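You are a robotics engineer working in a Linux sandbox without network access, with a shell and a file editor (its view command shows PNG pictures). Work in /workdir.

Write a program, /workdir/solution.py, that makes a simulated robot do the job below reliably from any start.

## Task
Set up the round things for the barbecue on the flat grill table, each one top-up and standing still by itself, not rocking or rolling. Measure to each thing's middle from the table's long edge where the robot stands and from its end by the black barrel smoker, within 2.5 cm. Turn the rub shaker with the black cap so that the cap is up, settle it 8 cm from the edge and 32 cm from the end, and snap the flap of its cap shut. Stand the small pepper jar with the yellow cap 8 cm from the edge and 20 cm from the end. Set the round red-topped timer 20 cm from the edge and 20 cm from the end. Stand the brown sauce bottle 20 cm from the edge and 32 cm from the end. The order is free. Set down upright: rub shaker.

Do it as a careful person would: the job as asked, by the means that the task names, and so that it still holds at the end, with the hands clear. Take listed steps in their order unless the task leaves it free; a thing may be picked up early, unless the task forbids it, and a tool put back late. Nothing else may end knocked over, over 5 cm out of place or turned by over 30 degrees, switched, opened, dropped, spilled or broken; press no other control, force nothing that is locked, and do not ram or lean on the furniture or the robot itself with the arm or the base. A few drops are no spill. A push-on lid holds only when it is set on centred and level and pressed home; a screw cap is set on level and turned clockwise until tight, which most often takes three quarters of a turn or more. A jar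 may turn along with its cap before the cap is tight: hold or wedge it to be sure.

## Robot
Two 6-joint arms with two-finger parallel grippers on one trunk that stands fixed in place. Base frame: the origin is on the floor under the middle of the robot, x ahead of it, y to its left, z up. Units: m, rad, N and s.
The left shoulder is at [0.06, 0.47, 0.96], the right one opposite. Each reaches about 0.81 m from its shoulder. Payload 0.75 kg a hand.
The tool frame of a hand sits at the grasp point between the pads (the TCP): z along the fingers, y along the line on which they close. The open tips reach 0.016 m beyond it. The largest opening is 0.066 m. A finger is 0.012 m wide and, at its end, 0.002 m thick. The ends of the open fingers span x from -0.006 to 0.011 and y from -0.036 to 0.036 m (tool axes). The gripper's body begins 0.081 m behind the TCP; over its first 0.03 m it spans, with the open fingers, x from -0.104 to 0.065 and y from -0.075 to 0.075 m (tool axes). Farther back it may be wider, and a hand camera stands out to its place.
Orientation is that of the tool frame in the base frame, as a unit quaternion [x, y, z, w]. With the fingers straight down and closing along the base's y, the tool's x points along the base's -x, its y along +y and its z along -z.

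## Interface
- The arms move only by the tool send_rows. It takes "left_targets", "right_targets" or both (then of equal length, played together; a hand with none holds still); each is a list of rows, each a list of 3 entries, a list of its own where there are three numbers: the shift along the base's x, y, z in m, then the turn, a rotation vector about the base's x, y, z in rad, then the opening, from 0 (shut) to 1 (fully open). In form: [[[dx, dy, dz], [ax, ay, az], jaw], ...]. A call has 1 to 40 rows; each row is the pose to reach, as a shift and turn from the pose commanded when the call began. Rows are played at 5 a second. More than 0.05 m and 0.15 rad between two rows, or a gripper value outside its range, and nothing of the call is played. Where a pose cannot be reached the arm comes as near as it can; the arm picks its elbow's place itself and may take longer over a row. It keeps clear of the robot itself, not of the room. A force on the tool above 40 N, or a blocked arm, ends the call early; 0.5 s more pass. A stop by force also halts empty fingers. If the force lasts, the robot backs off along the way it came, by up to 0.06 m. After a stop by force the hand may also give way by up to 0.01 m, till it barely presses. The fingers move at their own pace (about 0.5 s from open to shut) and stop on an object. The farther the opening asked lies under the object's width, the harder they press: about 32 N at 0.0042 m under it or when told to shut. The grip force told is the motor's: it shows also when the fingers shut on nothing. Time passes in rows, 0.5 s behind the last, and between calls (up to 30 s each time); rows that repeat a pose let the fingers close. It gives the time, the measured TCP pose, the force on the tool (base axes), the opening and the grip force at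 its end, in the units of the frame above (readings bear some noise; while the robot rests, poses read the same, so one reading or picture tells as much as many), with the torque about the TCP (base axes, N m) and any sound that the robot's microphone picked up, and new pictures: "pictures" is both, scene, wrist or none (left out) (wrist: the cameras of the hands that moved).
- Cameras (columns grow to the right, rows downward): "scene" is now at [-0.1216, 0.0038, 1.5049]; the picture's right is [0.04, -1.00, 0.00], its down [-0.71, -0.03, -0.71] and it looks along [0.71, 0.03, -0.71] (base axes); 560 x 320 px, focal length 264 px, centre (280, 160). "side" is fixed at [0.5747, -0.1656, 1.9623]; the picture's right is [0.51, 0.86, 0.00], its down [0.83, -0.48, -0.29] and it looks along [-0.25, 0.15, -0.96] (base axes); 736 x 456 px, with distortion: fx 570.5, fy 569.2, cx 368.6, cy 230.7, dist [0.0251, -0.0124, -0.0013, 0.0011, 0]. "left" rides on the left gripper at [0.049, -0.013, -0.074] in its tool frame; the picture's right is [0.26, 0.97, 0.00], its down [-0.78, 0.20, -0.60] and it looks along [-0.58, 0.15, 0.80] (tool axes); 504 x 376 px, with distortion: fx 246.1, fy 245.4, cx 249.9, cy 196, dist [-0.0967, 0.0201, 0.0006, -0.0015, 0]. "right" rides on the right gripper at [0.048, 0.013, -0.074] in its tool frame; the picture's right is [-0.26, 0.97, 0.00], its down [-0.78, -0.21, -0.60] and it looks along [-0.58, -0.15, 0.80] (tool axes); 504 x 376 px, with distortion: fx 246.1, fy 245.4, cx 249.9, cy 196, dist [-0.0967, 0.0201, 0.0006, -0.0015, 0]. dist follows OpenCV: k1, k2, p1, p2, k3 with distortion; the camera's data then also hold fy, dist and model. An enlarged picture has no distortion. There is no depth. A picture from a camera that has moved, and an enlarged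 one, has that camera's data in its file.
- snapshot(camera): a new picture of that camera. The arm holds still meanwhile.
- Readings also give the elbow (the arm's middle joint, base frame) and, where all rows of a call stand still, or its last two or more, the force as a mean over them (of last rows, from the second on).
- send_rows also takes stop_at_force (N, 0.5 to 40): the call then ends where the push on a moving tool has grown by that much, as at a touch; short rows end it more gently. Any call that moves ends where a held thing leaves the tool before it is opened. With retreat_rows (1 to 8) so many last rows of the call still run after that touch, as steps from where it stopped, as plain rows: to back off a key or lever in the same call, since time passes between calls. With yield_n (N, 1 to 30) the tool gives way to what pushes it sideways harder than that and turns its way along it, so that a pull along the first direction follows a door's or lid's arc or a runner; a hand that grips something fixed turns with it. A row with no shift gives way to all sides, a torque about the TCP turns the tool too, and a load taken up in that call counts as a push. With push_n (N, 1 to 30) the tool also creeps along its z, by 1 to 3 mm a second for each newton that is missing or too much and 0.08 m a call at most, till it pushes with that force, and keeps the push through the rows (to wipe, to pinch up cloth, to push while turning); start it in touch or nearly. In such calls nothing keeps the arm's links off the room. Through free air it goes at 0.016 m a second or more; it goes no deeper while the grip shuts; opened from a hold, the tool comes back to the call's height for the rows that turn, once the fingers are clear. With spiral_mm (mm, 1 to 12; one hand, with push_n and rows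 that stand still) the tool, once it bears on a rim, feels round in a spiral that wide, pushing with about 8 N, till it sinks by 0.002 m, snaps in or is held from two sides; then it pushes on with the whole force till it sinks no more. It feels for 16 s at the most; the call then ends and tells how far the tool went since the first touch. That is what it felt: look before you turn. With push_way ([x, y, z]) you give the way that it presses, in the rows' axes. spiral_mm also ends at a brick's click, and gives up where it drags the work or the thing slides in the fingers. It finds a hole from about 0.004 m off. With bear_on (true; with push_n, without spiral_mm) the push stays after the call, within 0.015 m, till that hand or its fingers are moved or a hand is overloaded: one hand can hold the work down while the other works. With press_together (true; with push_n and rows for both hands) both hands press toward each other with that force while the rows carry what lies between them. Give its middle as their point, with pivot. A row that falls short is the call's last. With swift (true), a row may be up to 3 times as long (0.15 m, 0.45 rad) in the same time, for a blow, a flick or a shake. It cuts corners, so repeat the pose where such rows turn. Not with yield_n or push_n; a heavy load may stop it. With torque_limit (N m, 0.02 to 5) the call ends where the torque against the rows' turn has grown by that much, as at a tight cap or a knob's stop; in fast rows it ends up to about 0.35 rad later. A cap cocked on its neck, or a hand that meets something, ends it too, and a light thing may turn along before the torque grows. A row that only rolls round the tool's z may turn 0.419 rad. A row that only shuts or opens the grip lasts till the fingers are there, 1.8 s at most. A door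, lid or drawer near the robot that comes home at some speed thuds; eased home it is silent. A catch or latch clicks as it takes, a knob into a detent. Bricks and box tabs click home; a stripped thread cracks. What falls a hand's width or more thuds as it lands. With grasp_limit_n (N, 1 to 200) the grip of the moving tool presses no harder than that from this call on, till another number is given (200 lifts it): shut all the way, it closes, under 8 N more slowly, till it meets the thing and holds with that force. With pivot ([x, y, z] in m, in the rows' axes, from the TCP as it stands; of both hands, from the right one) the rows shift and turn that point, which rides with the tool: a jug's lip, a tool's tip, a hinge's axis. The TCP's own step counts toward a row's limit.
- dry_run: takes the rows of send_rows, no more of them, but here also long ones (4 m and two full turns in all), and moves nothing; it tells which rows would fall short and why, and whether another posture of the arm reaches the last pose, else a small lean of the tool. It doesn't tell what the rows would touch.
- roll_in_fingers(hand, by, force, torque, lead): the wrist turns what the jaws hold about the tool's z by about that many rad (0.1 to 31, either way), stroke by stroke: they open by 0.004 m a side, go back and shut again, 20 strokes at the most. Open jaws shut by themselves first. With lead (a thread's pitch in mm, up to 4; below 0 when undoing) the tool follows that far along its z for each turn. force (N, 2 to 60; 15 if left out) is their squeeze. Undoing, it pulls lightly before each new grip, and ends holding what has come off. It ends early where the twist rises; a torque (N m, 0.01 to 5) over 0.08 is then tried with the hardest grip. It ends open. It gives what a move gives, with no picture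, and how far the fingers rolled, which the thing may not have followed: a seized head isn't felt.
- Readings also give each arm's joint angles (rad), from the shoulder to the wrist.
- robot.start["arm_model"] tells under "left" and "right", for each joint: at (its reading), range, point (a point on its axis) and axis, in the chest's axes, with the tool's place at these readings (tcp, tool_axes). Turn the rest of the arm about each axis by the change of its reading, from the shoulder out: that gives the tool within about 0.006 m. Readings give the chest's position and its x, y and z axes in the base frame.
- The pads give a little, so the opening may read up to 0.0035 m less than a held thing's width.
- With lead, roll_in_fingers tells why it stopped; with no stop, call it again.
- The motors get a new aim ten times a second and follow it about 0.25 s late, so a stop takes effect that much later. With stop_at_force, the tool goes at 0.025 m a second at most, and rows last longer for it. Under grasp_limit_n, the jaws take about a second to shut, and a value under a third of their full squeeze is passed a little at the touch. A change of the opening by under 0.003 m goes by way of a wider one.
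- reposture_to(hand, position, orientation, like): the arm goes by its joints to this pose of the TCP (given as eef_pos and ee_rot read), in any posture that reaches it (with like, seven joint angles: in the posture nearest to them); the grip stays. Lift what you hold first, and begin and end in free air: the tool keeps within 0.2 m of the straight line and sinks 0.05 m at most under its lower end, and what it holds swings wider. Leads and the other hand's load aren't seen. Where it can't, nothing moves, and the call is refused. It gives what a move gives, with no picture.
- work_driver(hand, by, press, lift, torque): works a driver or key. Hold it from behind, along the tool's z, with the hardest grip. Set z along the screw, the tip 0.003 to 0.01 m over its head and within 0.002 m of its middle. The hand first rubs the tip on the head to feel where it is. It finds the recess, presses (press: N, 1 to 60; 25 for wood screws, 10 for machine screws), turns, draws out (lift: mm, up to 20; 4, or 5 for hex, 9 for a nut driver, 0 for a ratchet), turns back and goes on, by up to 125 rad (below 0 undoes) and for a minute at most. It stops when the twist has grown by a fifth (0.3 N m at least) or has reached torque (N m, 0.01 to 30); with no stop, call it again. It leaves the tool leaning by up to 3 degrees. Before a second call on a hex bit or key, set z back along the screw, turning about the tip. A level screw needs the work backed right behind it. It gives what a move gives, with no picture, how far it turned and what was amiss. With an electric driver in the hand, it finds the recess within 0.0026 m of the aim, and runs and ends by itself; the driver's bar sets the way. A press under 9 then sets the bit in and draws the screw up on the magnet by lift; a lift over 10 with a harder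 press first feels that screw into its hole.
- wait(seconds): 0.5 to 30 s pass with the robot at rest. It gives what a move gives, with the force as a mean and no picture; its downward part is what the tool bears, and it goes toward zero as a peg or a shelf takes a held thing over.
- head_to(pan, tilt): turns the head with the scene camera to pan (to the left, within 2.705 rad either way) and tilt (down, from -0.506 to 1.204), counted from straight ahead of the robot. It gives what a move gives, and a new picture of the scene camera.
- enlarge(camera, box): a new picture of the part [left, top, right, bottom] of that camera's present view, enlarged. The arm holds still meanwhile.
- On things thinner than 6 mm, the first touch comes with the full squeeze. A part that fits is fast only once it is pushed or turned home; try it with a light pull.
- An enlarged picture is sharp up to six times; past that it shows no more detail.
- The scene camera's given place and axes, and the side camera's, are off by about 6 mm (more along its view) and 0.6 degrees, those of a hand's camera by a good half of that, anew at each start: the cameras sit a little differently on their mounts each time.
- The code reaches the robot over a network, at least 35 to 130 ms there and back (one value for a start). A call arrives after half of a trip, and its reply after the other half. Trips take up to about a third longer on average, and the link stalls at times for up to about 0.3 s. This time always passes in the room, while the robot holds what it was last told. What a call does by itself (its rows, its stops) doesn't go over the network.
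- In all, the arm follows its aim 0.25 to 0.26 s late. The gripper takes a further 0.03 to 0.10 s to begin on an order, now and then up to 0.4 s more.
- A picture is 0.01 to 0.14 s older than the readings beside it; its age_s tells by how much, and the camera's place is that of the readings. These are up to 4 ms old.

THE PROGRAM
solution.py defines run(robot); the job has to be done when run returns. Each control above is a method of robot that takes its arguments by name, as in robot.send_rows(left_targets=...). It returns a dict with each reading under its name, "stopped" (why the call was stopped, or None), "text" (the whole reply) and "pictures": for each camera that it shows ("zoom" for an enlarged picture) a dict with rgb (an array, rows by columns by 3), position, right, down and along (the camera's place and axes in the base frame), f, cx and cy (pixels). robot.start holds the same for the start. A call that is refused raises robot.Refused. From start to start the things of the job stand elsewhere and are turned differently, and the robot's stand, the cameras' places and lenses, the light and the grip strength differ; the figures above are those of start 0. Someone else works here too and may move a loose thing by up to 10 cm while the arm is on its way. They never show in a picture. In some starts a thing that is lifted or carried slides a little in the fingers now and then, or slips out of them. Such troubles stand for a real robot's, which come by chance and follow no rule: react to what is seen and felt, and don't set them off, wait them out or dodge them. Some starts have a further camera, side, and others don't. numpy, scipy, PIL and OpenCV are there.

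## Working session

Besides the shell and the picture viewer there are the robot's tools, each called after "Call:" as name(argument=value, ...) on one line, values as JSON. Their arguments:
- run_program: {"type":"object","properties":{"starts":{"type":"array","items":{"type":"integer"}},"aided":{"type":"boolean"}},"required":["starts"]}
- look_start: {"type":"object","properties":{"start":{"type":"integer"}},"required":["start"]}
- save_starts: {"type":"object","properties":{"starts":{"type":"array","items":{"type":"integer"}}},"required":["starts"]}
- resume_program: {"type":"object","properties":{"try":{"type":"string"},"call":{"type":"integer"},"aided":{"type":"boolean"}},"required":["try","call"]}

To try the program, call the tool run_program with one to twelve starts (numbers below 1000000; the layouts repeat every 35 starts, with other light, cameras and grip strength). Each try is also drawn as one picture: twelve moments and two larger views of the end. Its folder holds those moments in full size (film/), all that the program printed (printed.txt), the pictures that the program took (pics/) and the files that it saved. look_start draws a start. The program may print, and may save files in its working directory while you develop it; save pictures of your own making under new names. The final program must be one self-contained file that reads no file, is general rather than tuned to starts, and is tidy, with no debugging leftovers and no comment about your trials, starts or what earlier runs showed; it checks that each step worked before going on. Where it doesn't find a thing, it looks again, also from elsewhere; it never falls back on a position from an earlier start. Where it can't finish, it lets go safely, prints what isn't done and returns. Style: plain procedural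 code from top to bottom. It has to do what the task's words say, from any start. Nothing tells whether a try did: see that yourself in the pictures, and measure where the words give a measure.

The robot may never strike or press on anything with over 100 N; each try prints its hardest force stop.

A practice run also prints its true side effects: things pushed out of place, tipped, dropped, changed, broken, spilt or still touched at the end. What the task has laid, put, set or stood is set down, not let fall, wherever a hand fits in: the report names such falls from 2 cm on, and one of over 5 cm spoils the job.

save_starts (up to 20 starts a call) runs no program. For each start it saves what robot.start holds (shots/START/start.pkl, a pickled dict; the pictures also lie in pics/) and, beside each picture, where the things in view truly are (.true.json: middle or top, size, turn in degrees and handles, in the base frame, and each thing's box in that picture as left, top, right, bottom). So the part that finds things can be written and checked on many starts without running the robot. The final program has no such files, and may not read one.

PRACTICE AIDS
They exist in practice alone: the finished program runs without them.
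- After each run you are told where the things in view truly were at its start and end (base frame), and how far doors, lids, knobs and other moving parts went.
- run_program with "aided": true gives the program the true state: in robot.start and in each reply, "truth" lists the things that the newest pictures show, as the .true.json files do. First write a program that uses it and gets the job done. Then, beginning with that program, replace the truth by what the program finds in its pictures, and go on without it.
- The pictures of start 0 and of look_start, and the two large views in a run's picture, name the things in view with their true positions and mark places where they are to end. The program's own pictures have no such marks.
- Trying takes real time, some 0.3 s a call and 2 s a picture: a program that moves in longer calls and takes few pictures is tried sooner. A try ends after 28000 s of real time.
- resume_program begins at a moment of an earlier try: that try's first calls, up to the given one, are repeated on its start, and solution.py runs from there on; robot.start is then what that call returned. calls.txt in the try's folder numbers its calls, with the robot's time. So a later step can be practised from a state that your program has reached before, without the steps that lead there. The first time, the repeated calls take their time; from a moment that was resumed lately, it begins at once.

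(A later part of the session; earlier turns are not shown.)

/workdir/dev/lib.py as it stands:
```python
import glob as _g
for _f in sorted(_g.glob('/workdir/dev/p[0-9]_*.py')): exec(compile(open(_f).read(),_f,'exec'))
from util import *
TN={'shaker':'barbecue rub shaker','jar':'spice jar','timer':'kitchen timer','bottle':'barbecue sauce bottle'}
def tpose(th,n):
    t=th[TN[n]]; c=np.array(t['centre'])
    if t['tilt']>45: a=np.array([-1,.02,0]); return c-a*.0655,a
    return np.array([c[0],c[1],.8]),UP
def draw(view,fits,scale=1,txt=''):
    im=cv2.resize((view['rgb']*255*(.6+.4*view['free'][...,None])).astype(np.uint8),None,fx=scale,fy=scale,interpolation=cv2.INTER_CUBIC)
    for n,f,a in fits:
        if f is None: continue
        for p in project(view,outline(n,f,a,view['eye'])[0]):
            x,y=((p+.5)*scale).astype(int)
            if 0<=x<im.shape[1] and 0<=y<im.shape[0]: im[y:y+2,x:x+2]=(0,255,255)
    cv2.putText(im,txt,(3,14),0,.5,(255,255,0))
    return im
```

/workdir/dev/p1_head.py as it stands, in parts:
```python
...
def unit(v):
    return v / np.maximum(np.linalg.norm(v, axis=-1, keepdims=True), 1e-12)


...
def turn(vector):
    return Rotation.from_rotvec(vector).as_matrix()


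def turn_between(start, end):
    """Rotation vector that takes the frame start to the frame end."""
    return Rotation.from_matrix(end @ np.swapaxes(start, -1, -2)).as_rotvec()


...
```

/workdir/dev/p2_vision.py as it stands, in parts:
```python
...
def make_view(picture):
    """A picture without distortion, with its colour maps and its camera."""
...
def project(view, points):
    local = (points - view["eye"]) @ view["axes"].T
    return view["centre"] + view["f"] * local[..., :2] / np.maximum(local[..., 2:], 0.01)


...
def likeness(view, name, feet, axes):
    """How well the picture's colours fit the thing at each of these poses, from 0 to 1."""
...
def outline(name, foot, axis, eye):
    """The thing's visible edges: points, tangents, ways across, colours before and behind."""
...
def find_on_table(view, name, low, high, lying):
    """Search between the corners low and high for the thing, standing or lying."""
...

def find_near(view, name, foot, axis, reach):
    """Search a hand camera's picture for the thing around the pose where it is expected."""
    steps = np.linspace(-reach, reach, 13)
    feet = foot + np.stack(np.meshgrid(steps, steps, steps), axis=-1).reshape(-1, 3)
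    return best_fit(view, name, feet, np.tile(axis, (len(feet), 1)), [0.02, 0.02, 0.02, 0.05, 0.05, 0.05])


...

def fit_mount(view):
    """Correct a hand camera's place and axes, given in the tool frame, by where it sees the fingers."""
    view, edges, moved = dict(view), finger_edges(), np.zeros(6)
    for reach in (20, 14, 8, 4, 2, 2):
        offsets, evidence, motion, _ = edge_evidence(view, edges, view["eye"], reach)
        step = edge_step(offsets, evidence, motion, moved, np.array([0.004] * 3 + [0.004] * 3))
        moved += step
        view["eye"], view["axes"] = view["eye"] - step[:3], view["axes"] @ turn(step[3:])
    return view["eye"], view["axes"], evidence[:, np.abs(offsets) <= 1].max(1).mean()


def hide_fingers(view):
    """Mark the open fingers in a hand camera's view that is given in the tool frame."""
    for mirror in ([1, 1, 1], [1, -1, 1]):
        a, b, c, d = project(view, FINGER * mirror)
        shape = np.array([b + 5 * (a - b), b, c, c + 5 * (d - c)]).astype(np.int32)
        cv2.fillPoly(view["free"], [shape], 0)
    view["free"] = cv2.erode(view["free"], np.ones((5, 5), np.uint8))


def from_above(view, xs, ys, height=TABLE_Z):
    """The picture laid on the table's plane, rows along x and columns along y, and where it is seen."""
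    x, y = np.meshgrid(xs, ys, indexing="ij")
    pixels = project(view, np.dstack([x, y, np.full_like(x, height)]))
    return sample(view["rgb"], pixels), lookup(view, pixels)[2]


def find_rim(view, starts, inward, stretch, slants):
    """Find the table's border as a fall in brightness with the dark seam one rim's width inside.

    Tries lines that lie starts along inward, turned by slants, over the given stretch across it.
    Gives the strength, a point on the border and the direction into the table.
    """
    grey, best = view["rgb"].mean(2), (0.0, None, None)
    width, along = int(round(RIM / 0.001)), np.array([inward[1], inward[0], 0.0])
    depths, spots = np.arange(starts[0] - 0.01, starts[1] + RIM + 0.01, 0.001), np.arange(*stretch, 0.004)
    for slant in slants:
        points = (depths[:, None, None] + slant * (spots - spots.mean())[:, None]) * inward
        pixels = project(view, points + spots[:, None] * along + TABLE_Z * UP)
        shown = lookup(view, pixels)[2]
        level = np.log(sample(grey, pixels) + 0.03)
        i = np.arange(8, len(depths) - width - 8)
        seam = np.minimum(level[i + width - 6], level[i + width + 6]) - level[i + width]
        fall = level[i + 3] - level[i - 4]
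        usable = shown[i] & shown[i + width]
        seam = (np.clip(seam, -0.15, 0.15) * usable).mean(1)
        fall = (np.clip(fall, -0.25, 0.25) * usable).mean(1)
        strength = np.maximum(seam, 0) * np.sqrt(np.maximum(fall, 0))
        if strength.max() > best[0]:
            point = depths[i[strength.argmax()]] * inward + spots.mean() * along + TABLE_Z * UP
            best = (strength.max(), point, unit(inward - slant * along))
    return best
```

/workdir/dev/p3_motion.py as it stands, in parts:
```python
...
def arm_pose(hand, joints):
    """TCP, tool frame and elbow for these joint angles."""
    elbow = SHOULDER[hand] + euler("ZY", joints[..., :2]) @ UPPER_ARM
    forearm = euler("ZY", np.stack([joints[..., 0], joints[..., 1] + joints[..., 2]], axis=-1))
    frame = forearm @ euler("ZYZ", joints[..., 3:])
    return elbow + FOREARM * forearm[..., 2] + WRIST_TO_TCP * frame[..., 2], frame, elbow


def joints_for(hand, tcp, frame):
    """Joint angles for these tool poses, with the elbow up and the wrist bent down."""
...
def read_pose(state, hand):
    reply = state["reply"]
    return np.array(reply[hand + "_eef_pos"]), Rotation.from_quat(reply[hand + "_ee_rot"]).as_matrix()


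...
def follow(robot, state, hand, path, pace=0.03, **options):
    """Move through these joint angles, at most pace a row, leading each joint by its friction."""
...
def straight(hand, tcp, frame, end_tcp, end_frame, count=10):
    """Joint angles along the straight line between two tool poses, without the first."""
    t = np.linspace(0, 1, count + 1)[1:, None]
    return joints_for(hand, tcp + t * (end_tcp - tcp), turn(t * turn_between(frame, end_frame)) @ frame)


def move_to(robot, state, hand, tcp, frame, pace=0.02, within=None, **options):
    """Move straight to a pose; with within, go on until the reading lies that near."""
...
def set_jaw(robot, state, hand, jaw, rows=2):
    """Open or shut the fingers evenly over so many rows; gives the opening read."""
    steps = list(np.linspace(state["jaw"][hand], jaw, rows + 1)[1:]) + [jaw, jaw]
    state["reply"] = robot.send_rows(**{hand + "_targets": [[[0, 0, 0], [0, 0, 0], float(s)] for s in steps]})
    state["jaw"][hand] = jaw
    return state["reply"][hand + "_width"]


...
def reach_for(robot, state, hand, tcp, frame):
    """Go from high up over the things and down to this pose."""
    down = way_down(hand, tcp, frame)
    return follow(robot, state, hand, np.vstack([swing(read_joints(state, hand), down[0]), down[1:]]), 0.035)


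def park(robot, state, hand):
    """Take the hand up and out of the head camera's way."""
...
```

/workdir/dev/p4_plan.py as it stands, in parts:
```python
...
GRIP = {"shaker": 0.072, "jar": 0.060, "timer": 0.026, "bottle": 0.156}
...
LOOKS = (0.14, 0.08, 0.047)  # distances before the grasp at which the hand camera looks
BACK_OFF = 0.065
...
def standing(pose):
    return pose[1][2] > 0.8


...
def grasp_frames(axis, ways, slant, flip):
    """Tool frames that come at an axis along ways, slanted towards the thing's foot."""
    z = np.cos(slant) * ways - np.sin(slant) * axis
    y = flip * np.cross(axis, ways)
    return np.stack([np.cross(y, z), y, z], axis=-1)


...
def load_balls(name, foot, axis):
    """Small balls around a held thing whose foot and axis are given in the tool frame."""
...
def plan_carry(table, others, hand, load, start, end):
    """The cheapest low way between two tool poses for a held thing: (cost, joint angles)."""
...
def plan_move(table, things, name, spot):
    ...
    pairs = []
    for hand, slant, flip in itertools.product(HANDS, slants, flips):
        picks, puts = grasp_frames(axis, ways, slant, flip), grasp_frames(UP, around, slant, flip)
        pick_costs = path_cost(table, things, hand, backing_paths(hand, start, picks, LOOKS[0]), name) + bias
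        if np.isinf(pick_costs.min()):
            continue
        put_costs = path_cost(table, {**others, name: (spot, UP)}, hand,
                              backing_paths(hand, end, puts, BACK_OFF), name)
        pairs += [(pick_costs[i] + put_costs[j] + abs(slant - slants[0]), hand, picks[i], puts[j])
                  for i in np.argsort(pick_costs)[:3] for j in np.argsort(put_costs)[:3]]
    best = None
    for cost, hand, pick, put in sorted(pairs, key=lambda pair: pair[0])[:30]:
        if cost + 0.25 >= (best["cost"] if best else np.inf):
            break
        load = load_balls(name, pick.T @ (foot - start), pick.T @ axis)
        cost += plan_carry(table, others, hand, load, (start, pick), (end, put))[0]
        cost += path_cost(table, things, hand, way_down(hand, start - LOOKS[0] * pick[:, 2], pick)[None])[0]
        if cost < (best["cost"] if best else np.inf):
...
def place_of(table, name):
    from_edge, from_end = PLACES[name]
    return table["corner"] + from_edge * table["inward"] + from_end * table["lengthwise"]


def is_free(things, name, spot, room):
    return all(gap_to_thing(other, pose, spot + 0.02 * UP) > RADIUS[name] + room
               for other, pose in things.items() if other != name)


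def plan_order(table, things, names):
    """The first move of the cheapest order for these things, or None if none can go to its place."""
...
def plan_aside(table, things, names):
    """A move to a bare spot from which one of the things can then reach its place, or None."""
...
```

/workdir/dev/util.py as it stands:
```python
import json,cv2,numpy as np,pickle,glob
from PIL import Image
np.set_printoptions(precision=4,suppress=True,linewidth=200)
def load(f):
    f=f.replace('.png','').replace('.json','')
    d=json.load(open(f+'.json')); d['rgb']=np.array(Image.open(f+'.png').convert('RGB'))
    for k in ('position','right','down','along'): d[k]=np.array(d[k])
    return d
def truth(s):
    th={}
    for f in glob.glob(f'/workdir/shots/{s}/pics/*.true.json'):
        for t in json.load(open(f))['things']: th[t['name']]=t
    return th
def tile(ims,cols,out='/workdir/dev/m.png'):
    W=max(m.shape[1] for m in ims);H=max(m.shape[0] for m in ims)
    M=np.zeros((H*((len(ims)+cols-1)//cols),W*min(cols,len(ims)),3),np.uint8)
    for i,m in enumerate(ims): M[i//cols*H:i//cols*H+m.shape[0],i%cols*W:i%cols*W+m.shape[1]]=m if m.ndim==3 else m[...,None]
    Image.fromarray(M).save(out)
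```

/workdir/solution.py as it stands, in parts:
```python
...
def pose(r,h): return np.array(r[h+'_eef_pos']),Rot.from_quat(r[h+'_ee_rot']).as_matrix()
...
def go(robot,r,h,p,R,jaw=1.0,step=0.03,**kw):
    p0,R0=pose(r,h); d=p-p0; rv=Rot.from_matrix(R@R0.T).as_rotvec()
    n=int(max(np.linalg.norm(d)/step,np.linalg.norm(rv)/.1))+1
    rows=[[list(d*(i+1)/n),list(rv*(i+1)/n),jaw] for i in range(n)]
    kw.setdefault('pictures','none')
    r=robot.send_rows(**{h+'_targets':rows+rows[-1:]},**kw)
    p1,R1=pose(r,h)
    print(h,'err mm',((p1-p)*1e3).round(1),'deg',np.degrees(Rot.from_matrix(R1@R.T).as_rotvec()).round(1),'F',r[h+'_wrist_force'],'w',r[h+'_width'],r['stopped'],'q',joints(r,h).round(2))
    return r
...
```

```bash
cd /workdir; cat > dev/p5_look.py <<'E'
# ---------------------------------------------------------------- looking

FOUND = 0.36  # least score of a fit that counts as the thing


def close_up(robot, camera, whole, points):
    """An enlarged view of the part of the picture whole that holds these points."""
    rows, columns = whole["free"].shape
    pixels = project(whole, np.asarray(points))
    low = np.clip(pixels.min(0) - 4, 0, [columns - 40, rows - 24])
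    high = np.clip(pixels.max(0) + 4, low + [40, 24], [columns, rows])
    box = [int(low[0]), int(low[1]), int(high[0]), int(high[1])]
    return make_view(robot.enlarge(camera=camera, box=box)["pictures"]["zoom"])


def box_corners(low, high):
    return np.array(list(itertools.product(*zip(low, high))))


def table_corner(view, edge_range, end_range, stretch, slants):
    """The corner between the long edge and the smoker's end, and the directions along both."""
    strength, on_edge, inward = find_rim(view, edge_range, np.array([1.0, 0, 0]), stretch, slants)
    if strength < 0.004:
        return None
    strength, on_end, _ = find_rim(view, end_range, np.array([0, 1.0, 0]),
                                   (on_edge[0] + 0.07, on_edge[0] + 0.26), slants)
    if strength < 0.004:
        return None
    lengthwise = np.cross(UP, inward)
    return {"corner": on_edge + ((on_end - on_edge) @ lengthwise) * lengthwise,
            "inward": inward, "lengthwise": lengthwise}


def find_table(robot, state):
    """Turn the head to the table and measure its corner, first roughly, then enlarged."""
    for pan, tilt in ((0.0, 0.87), (-0.35, 0.95), (0.3, 0.8)):
        state["reply"] = robot.head_to(pan=pan, tilt=tilt)
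        state["scene"] = make_view(state["reply"]["pictures"]["scene"])
        rough = table_corner(state["scene"], (0.1, 0.45), (-0.9, 0.1), (-0.15, 0.5), np.arange(-0.1, 0.101, 0.005))
        if rough:
            x, y, _ = corner = rough["corner"]
            view = close_up(robot, "scene", state["scene"], box_corners(corner - [0.04, 0.04, 0], corner + [0.3, 0.55, 0]))
            table = table_corner(view, (x - 0.03, x + 0.03), (y - 0.03, y + 0.03), (y + 0.07, y + 0.5),
                                 np.arange(-0.1, 0.101, 0.003))
            if table:
                return table
    return None


def work_area(table):
    """Low and high corner of the space in which the things are sought."""
    return table["corner"] + [0.01, 0.01, 0], table["corner"] + [0.66, 0.76, 0.17]


def find_thing(view, name, low, high):
    """The thing's best fit anywhere between low and high: (score, foot, axis)."""
    fit = find_on_table(view, name, low, high, lying=False)
    if fit[0] < 0.55:
        fit = max(fit, find_on_table(view, name, low, high, lying=True), key=lambda fit: fit[0])
    return fit


def map_clutter(table, view, things):
    """Note how far each spot of the table is from anything there that is not one of the things."""
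    origin = table["corner"][:2] - 0.1
    xs, ys = origin[0] + 0.004 * np.arange(220), origin[1] + 0.004 * np.arange(260)
    view = dict(view, free=view["free"].copy())
    for name, (foot, axis) in things.items():
        hull = cv2.convexHull(project(view, outline(name, foot, axis, view["eye"])[0]).astype(np.int32))
        cv2.fillPoly(view["free"], [hull], 0)
        cv2.polylines(view["free"], [hull], True, 0, 7)
    rgb, shown = from_above(view, xs, ys, TABLE_Z + 0.012)
    bare = np.median(rgb[40:85, 45:110].reshape(-1, 3), axis=0)
    ratio = rgb / bare
    odd = (np.ptp(ratio, axis=2) > 0.25 * ratio.max(2) + 0.05) | (ratio.min(2) > 1.55)
    odd[:25], odd[:, :25] = False, False
    odd = cv2.morphologyEx((odd & shown).astype(np.uint8), cv2.MORPH_OPEN, np.ones((2, 2), np.uint8))
    table["clutter_origin"] = origin
    table["clutter"] = 0.004 * cv2.distanceTransform(1 - odd, cv2.DIST_L2, 5)


def hand_view(robot, state, hand):
    """A new view from the hand's camera, whose mount is gauged by the open fingers in it."""
    view = make_view(robot.snapshot(camera=hand)["pictures"][hand])
    tcp, frame = read_pose(state, hand)
    view["eye"], view["axes"] = frame.T @ (view["eye"] - tcp), view["axes"] @ frame
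    if state["jaw"][hand] == 1:
        state["mounts"][hand].append(fit_mount(view))
    eyes, axes, quality = (np.array(column) for column in zip(*state["mounts"][hand]))
    weights = np.maximum(quality, 0.01) ** 8
    view["eye"] = np.average(eyes, axis=0, weights=weights)
    view["axes"] = Rotation.from_matrix(axes).mean(weights).as_matrix()
    hide_fingers(view, state["reply"][hand + "_width"])
    view["eye"], view["axes"] = tcp + frame @ view["eye"], view["axes"] @ frame.T
    return view


def other_views(robot, state, table):
    """Further views of the table, one after the other, for things that the head camera misses."""
    low, high = work_area(table)
    yield close_up(robot, "scene", state["scene"], box_corners(low - [0, 0.05, 0], high + [0.15, 0.3, 0]))
    if "side" in robot.start["pictures"]:
        yield make_view(robot.snapshot(camera="side")["pictures"]["side"])
    for hand in HANDS:
        toward = unit(((low + high) / 2 - SHOULDER[hand]) * [1, 1, 0])
        frame = grasp_frames(UP, toward, 1.3, 1)
        reach_for(robot, state, hand, SHOULDER[hand] + 0.36 * toward + 0.16 * UP, frame)
        view = hand_view(robot, state, hand)
        park(robot, state, hand)
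        yield view


def survey(robot, state, table):
    """Where the things are now; one that is not found is left out."""
    low, high = work_area(table)
    view = close_up(robot, "scene", state["scene"], box_corners(low, high))
    fits = {name: find_thing(view, name, low, high) for name in PLACES}
    further = other_views(robot, state, table)
    while any(fit[0] < FOUND for fit in fits.values()):
        other = next(further, None)
        if other is None:
            break
        fits = {name: fit if fit[0] >= FOUND else find_thing(other, name, low, high + [0.1, 0.3, 0])
                for name, fit in fits.items()}
    things = {name: fit[1:] for name, fit in fits.items() if fit[0] >= FOUND}
    map_clutter(table, view, things)
    return things


def shifted_things(robot, state, table, things):
    """Those of these things that the head camera now plainly sees somewhere else, with their new poses."""
    low, high = work_area(table)
    view = close_up(robot, "scene", state["scene"], box_corners(low, high))
    shifted = {}
    for name, (foot, axis) in things.items():
        if likeness(view, name, foot[None], axis[None])[0] < 0.45:
            score, *pose = find_thing(view, name, np.maximum(foot - 0.25, low), np.minimum(foot + 0.25, high))
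            if score > FOUND + 0.08 and np.linalg.norm(pose[0] - foot) > 0.015:
                shifted[name] = tuple(pose)
    return shifted


E
cat > dev/p6_handle.py <<'E'
# ---------------------------------------------------------------- handling

# Openings that the fingers may read when they hold each thing.
HELD_WIDTH = {"shaker": (0.044, 0.059), "jar": (0.03, 0.047), "timer": (0.052, 0.0645), "bottle": (0.034, 0.0635)}


def merge_looks(looks, axis):
    """Where a point lies by the arm's readings, and the small turn by which they misread the hand.

    Each look holds the TCP, the point and the thing's axis as they appeared from the hand camera.
    """
    rows, values = [np.c_[np.zeros((3, 3)), np.eye(3)] / 0.05], [np.zeros(3)]
    for tcp, point, seen_axis in looks:
        error = 0.0003 + 0.012 * np.linalg.norm(point - tcp)
        rows += [np.c_[np.eye(3), np.cross(point - tcp, -np.eye(3)).T] / error,
                 np.c_[np.zeros((3, 3)), np.cross(axis, -np.eye(3)).T] / 0.02]
        values += [point / error, (seen_axis - axis) / 0.02]
    solution = np.linalg.lstsq(np.vstack(rows), np.concatenate(values), rcond=None)[0]
    return solution[:3], turn(solution[3:])


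def look_at(robot, state, hand, name, pose, level, looks):
    """Add a look at the point at this level of the thing's axis; gives merge_looks, or None if unseen."""
    foot, axis = pose
    point, skew = merge_looks(looks, axis) if looks else (foot + level * axis, np.eye(3))
    tcp = read_pose(state, hand)[0]
    expected = tcp + skew @ (point - level * axis - tcp)
    score, foot, seen_axis = find_near(hand_view(robot, state, hand), name, expected, skew @ axis,
                                       0.01 if looks else 0.03)
    if score < FOUND:
        return None
    looks.append((tcp, foot + level * seen_axis, seen_axis))
    return merge_looks(looks, axis)


def back_away(robot, state, hand, distance):
    tcp, frame = read_pose(state, hand)
    move_to(robot, state, hand, tcp - distance * frame[:, 2], frame, 0.015)


def holds(state, hand, name):
    return HELD_WIDTH[name][0] < state["reply"][hand + "_width"] < HELD_WIDTH[name][1]


def take(robot, state, table, things, move):
    """Come at the thing under the hand camera's guidance and grip it; gives the grip, or None."""
    name, hand, frame = move["name"], move["hand"], move["pick"]
    foot, axis = things[name]
    point = seen_from_head = foot + GRIP[name] * axis
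    skew, looks = np.eye(3), []
    if not reach_for(robot, state, hand, point - LOOKS[0] * frame[:, 2], frame):
        return None
    if shifted_things(robot, state, table, things):
        return None
    for back in LOOKS:
        if looks and not move_to(robot, state, hand, point - back * frame[:, 2], skew @ frame, within=0.003):
            break
        merged = look_at(robot, state, hand, name, things[name], GRIP[name], looks)
        if merged is None or np.linalg.norm(merged[0] - seen_from_head) > 0.045:
            break
        point, skew = merged
    else:
        near = move_to(robot, state, hand, point - 0.036 * frame[:, 2], skew @ frame, 0.008, within=0.0015)
        if near and move_to(robot, state, hand, point, skew @ frame, 0.008, within=0.004):
            tcp = read_pose(state, hand)[0]
            set_jaw(robot, state, hand, 0.0, 4)
            if holds(state, hand, name):
                return {"foot": frame.T @ (point - tcp) * [1, 0, 1] - GRIP[name] * frame.T @ axis,
                        "axis": frame.T @ axis, "skew": frame.T @ skew @ frame, "offset": point - seen_from_head}
            set_jaw(robot, state, hand, 1.0, 4)
    back_away(robot, state, hand, BACK_OFF)
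    return None


def lower_until_borne(robot, state, hand, tcp, frame):
    """Lower a held thing by small steps around the height tcp until the table stops it."""
    move_to(robot, state, hand, tcp + 0.009 * UP, frame, 0.008, within=0.004)
    for _ in range(7):
        before, frame = read_pose(state, hand)
        follow(robot, state, hand, straight(hand, before, frame, before - 0.007 * UP, frame), 0.004)
        if before[2] - read_pose(state, hand)[0][2] < 0.003:
            return True
    return False


def carry_and_set(robot, state, table, things, move, grip):
    """Carry the held thing to its spot and stand it there; tells whether it stayed in the fingers."""
    name, hand = move["name"], move["hand"]
    others = {other: pose for other, pose in things.items() if other != name}
    others.update(shifted_things(robot, state, table, others))
    tcp, frame = read_pose(state, hand)
    goal = move["spot"] - move["put"] @ grip["foot"]
    load = load_balls(name, grip["foot"], grip["axis"])
    cost, path = plan_carry(table, others, hand, load, (tcp - grip["offset"], frame @ grip["skew"].T), (goal, move["put"]))
    if np.isinf(cost) or not is_free(others, name, move["spot"], 0.008):
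        return False
    tcps, frames, _ = arm_pose(hand, path)
    tcps, frames = tcps + grip["offset"], frames @ grip["skew"]
    if not (move_to(robot, state, hand, tcps[0], frames[0], 0.01, within=0.006) and holds(state, hand, name)):
        return False
    if not (follow(robot, state, hand, joints_for(hand, tcps, frames), 0.018) and holds(state, hand, name)):
        return False
    return lower_until_borne(robot, state, hand, goal + grip["offset"], frames[-1])


def move_thing(robot, state, table, things, move):
    hand = move["hand"]
    grip = take(robot, state, table, things, move)
    if grip:
        carry_and_set(robot, state, table, things, move, grip)
        set_jaw(robot, state, hand, 1.0, 6)
        back_away(robot, state, hand, BACK_OFF)
    park(robot, state, hand)


E
cat > dev/p8_run.py <<'E'
# ---------------------------------------------------------------- the job

def misplacement(table, name, pose):
    return np.linalg.norm((pose[0] - place_of(table, name))[:2]) if standing(pose) else np.inf


def run(robot):
    state = {"reply": robot.start, "jaw": {hand: 1.0 for hand in HANDS},
             "lead": {hand: np.zeros(6) for hand in HANDS}, "mounts": {hand: [] for hand in HANDS}}
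    for hand in HANDS:
        park(robot, state, hand)
    table = find_table(robot, state)
    for _ in range(7):
        things = survey(robot, state, table)
        names = [name for name in things if misplacement(table, name, things[name]) > 0.015]
        move = names and (plan_order(table, things, names) or plan_aside(table, things, names))
        if not move:
            break
        move_thing(robot, state, table, things, move)
E
python3 - <<'E'
s=open('/workdir/dev/p2_vision.py').read()
s=s.replace('''def hide_fingers(view):
    """Mark the open fingers in a hand camera's view that is given in the tool frame."""
    for mirror in ([1, 1, 1], [1, -1, 1]):
        a, b, c, d = project(view, FINGER * mirror)''','''def hide_fingers(view, opening):
    """Mark the fingers in a hand camera's view that is given in the tool frame."""
    for mirror in ([1, 1, 1], [1, -1, 1]):
        a, b, c, d = project(view, (FINGER - [0, FINGER[2, 1] - opening / 2, 0]) * mirror)''')
open('/workdir/dev/p2_vision.py','w').write(s)
s=open('/workdir/dev/p4_plan.py').read()
s=s.replace('''        pairs += [(pick_costs[i] + put_costs[j] + abs(slant - slants[0]), hand, picks[i], puts[j])
                  for i in np.argsort(pick_costs)[:3] for j in np.argsort(put_costs)[:3]]''','''        twist = np.arccos(np.clip(ways @ around.T, -1, 1))
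        costs = pick_costs[:, None] + put_costs + 0.1 * twist + 0.6 * abs(slant - slants[0])
        pairs += [(costs[i, j], hand, picks[i], puts[j])
                  for i in np.argsort(costs.min(1))[:3] for j in np.argsort(costs[i])[:3]]''')
open('/workdir/dev/p4_plan.py','w').write(s)
E
cat > dev/hooks.py <<'E'


# ---- development hooks
import time as _time, pickle as _pickle
np.set_printoptions(precision=4, suppress=True, linewidth=200)
_LOG=[]; _T={'calls':0,'views':[], 'truth':{}}
def _mm(v): return (np.asarray(v)*1e3).round(1)
def _deg(v): return np.degrees(np.asarray(v)).round(1)
def _wrap(name,fn):
    orig=globals()[name]
    def w(*a,**k):
        r=orig(*a,**k); fn(r,*a,**k); return r
    globals()[name]=w
def _draw(view,fits,txt):
    im=(view['rgb']*255*(.6+.4*view['free'][...,None])).astype(np.uint8)
    for n,f,a in fits:
        if f is None: continue
        for p in project(view,outline(n,f,a,view['eye'])[0]):
            x,y=np.rint(p).astype(int)
            if 0<=x<im.shape[1] and 0<=y<im.shape[0]: im[y,x]=(0,255,255)
    cv2.putText(im,txt,(3,14),0,.5,(255,255,0))
    cv2.imwrite('dbg_%03d_%02d.jpg'%(_T['calls'],len(_T['views'])),im[...,::-1]); _T['views'].append(0)
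def _fn(r,view,name,foot,axis,reach,*a,**k):
    print(_T['calls'],'   near',name,'%.2f'%r[0],'vs expected',_mm(r[1]+r[2]*GRIP[name]-foot-axis*GRIP[name]),'axis',r[2].round(3))
    _draw(view,[(name,r[1],r[2])],'%s %.2f'%(name,r[0]))
    _LOG.append(('near',name,{k:((v*255).astype(np.uint8) if k=='rgb' else v) for k,v in view.items() if k!='colours'},foot,axis,reach,r))
_wrap('find_near',_fn)
def _ft(r,view,name,*a,**k):
    print(_T['calls'],'  find',name,'%.2f'%r[0],r[1],r[2]); _T['fits']=(_T.get('fits',[]) if _T.get('v') is view else [])+[(name,r[1],r[2])]; _T['v']=view
_wrap('find_thing',_ft)
def _sv(r,robot,state,table):
    _draw(_T['v'],_T['fits'],'survey'); print(_T['calls'],'SURVEY',{n:(_mm((p[0]-place_of(table,n))[:2]).tolist(),standing(p)) for n,p in r.items()})
    cv2.imwrite('clutter_%03d.png'%_T['calls'],np.clip(table['clutter']*5000,0,255).astype(np.uint8)[::-1,::-1])
_wrap('survey',_sv)
_wrap('find_rim',lambda r,*a,**k:print('  rim',r))
_wrap('find_table',lambda r,*a,**k:print('TABLE',r))
_wrap('shifted_things',lambda r,*a,**k:r and print('SHIFTED',r))
_wrap('fit_mount',lambda r,v:print('   mount',_mm(r[0]),'%.2f'%r[2]))
_wrap('look_at',lambda r,*a,**k:r and print('   merged',r[0],_deg(Rotation.from_matrix(r[1]).as_rotvec())))
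def _pl(m,*a,**k):
    az=lambda R:np.degrees(np.arctan2(R[1,2],R[0,2]))
    if m: print('PLAN %s/%s c%.1f sl%.2f az%.0f>%.0f%s'%(m['name'],m['hand'][0],m['cost'],np.arcsin(-m['put'][2,2]),az(m['pick']),az(m['put']),'F' if m['put'][2,0]>0 else ''),m['spot'])
_mt=move_thing
def move_thing(robot,state,table,things,move):
    _pl(move); return _mt(robot,state,table,things,move)
def _fo(r,robot,state,hand,path,*a,**k):
    p,R,_=arm_pose(hand,path[-1]); p1,R1=read_pose(state,hand); y=state['reply']
    print(_T['calls'],'    mv',hand[0],p1,'err',_mm(p1-p),'lat %.1f'%_mm((p1-p)@R[:,1]),'%.1fdeg'%np.degrees(np.linalg.norm(turn_between(R,R1))),'F',y[hand+'_wrist_force'],'w',y[hand+'_width'],y['stopped'] or '',[l for l in y['text'].split('\n') if 'reach' in l or 'sound' in l or 'heard' in l] or '')
_wrap('follow',_fo)
_wrap('set_jaw',lambda r,robot,state,hand,jaw,*a:print(_T['calls'],'    jaw',jaw,r,read_pose(state,hand)[0],state['reply'][hand+'_finger_force'],state['reply']['stopped'] or '',[l for l in state['reply']['text'].split('\n') if 'sound' in l or 'heard' in l] or ''))
_wrap('take',lambda r,*a:print('TAKE',r and (_mm(r['foot']),_mm(r['offset']),_deg(Rotation.from_matrix(r['skew']).as_rotvec()))))
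_wrap('carry_and_set',lambda r,*a:print('SET',r))
_wrap('lower_until_borne',lambda r,robot,state,hand,tcp,*a:print('   borne',r,_mm(read_pose(state,hand)[0]-tcp)))
class _Proxy:
    def __init__(s,r): s._r=r; s.start=r.start; s.Refused=r.Refused
    def __getattr__(s,n):
        f=getattr(s._r,n)
        def g(*a,**k):
            _T['calls']+=1; y=f(*a,**k)
            for t in y.get('truth') or []:
                key=(tuple(t.get('centre',())),t.get('tilt'),t.get('now'))
                if _T['truth'].get(t['name'],key)!=key: print('      TRUTH',t['name'],key)
                _T['truth'][t['name']]=key
            return y
        return g
_run=run
def run(robot):
    try: _run(_Proxy(robot))
    finally:
        _pickle.dump(_LOG,open('log.pkl','wb')); print('cpu %.0f'%_time.process_time())
        import sys as _s
E
cat > dev/build.sh <<'E'
#!/bin/bash
cd /workdir; cat dev/p[0-9]_*.py > solution.py
[ "$1" = final ] || cat dev/hooks.py >> solution.py
python3 -c "import ast;ast.parse(open('/workdir/solution.py').read())"; wc -l solution.py
E
chmod +x dev/build.sh; dev/build.sh
cat > dev/t3.py <<'E'
import sys,time; sys.path.insert(0,'dev')
from lib import *
for s in range(25):
    v=make_view(load(f'shots/{s}/pics/000_scene')); th=truth(s); tb=th['grill table front']['top']; c=np.array([tb[0]-.13,tb[1]-.865,.8])
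    t=time.time(); T=table_corner(v,(0.1, 0.45), (-0.9, 0.1), (-0.15, 0.5), np.arange(-0.1, 0.101, 0.005))
    o=[s,T and ((T['corner']-c)[:2]*1e3).round(),T and round(T['inward'][1],3),'%.1fs'%(time.time()-t)]
    lo,hi=work_area(dict(corner=c))
    for n in TN:
        sc,f,a=find_thing(v,n,lo,hi); f0,a0=tpose(th,n); o+=[n,'%.2f'%sc,f is not None and ((f-f0)[:2]*1e3).round(),f is not None and int(np.degrees(np.arccos(min(1,a@a0))))]
    print(*o,'%.1fs'%(time.time()-t))
E
python3 dev/t3.py
```

```text
1069 solution.py
0 [15. -4.] 0.005 0.7s shaker 0.51 [338. -44.] 33 jar 0.51 [-33.   9.] 89 timer 0.66 [14. -3.] 0 bottle 0.62 [14. -2.] 0 2.1s
1 [11.  4.] 0.005 0.5s shaker 0.56 [290. -68.] 10 jar 0.57 [11.  6.] 0 timer 0.61 [12.  6.] 0 bottle 0.44 [135.   5.] 90 2.3s
2 [-6.  7.] -0.0 0.5s shaker 0.49 [ 271. -514.] 105 jar 0.58 [  22. -108.] 88 timer 0.67 [-14.  -1.] 0 bottle 0.52 [-23.  -5.] 0 2.5s
3 [-5.  0.] -0.0 0.5s shaker 0.52 [ 217. -162.] 6 jar 0.59 [-10.  -2.] 0 timer 0.65 [-8. -3.] 0 bottle 0.50 [-10.  -4.] 0 1.7s
4 [-1.  5.] -0.005 0.3s shaker 0.54 [ 319. -101.] 11 jar 0.52 [0. 4.] 0 timer 0.67 [2. 4.] 0 bottle 0.54 [4. 3.] 0 1.8s
5 [-0.  4.] -0.01 0.4s shaker 0.66 [ 6. -0.] 0 jar 0.55 [ 1. -0.] 0 timer 0.59 [ 2. -2.] 0 bottle 0.69 [ 4. -3.] 0 1.2s
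6 [ 2. -5.] 0.005 0.4s shaker 0.46 [154.  70.] 175 jar 0.55 [-5. -7.] 0 timer 0.65 [-5. -8.] 0 bottle 0.63 [-7. -8.] 0 1.4s
7 [ 3. -1.] -0.005 0.3s shaker 0.55 [ 518. -394.] 20 jar 0.57 [-39.  10.] 88 timer 0.65 [ 6. -2.] 0 bottle 0.55 [10. -1.] 0 2.3s
8 [12.  4.] 0.005 0.4s shaker 0.44 [246. 135.] 89 jar 0.48 [-34. -17.] 89 timer 0.67 [12.  8.] 0 bottle 0.61 [15.  9.] 0 1.4s
9 [-7. 21.] -0.015 0.5s shaker 0.44 [ 235. -423.] 120 jar 0.54 [-11.  10.] 0 timer 0.66 [-8.  8.] 0 bottle 0.54 [-8.  6.] 0 2.2s
10 [-0.  4.] -0.01 0.3s shaker 0.70 [ 7. -0.] 0 jar 0.61 [ 3. -2.] 0 timer 0.68 [ 4. -2.] 0 bottle 0.63 [ 4. -2.] 0 1.5s
11 [-12.  -7.] 0.005 0.4s shaker 0.67 [-14.  -9.] 2 jar 0.49 [-74. -28.] 90 timer 0.66 [-21. -12.] 0 bottle 0.62 [-27. -15.] 0 1.8s
12 [-0.  5.] -0.005 0.6s shaker 0.45 [220. 141.] 165 jar 0.54 [-46.  -6.] 89 timer 0.64 [-2. -1.] 0 bottle 0.53 [-3. -4.] 0 2.8s
13 [  4. -19.] 0.005 0.4s shaker 0.50 [329. -79.] 1 jar 0.55 [-46. -26.] 89 timer 0.66 [  3. -14.] 0 bottle 0.51 [228.   7.] 91 1.7s
14 [11. -2.] -0.0 0.4s shaker 0.49 [235.  73.] 176 jar 0.49 [-35.  11.] 88 timer 0.64 [12. -1.] 0 bottle 0.53 [232.  67.] 90 1.9s
15 [-2. -1.] -0.0 0.4s shaker 0.67 [-1. -2.] 1 jar 0.59 [-7. -4.] 0 timer 0.66 [-4. -3.] 0 bottle 0.61 [-5. -4.] 0 1.2s
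16 [-6. -5.] -0.005 0.4s shaker 0.42 [ 360. -135.] 12 jar 0.62 [-1. -7.] 0 timer 0.67 [-0. -6.] 0 bottle 0.59 [-2. -7.] 0 1.3s
17 [-0.  4.] 0.01 0.5s shaker 0.73 [-5.  2.] 2 jar 0.60 [-7.  4.] 0 timer 0.67 [-8.  3.] 0 bottle 0.63 [-13.   3.] 0 1.6s
18 [3. 3.] -0.01 0.4s shaker 0.53 [299. -50.] 25 jar 0.55 [ 2. -4.] 0 timer 0.63 [ 4. -4.] 0 bottle 0.62 [ 2. -5.] 0 1.5s
19 [ 0. -1.] -0.0 0.5s shaker 0.47 [241.  75.] 174 jar 0.51 [2. 1.] 0 timer 0.63 [3. 2.] 0 bottle 0.58 [4. 2.] 0 1.7s
20 [-5. -8.] -0.005 0.5s shaker 0.48 [ 256. -458.] 90 jar 0.53 [-41.   3.] 89 timer 0.67 [-0. -9.] 0 bottle 0.47 [-1. -9.] 0 2.2s
21 [ -6. -10.] -0.0 0.5s shaker 0.48 [ 319. -134.] 18 jar 0.45 [-1. -6.] 0 timer 0.70 [ 1. -6.] 0 bottle 0.58 [ 2. -4.] 0 1.7s
22 [0. 8.] 0.01 0.5s shaker 0.40 [295.  80.] 90 jar 0.46 [-57.   6.] 89 timer 0.65 [-2. 14.] 0 bottle 0.62 [ 0. 15.] 0 1.8s
23 [ 3. -6.] -0.0 0.5s shaker 0.51 [324. -51.] 10 jar 0.50 [-48.  16.] 89 timer 0.65 [ 7. -3.] 0 bottle 0.61 [ 9. -2.] 0 1.7s
24 [ 7. -7.] 0.005 0.5s shaker 0.70 [ 5. -6.] 0 jar 0.46 [-18. -69.] 89 timer 0.65 [ 5. -6.] 0 bottle 0.62 [ 4. -6.] 0 2.0s
```

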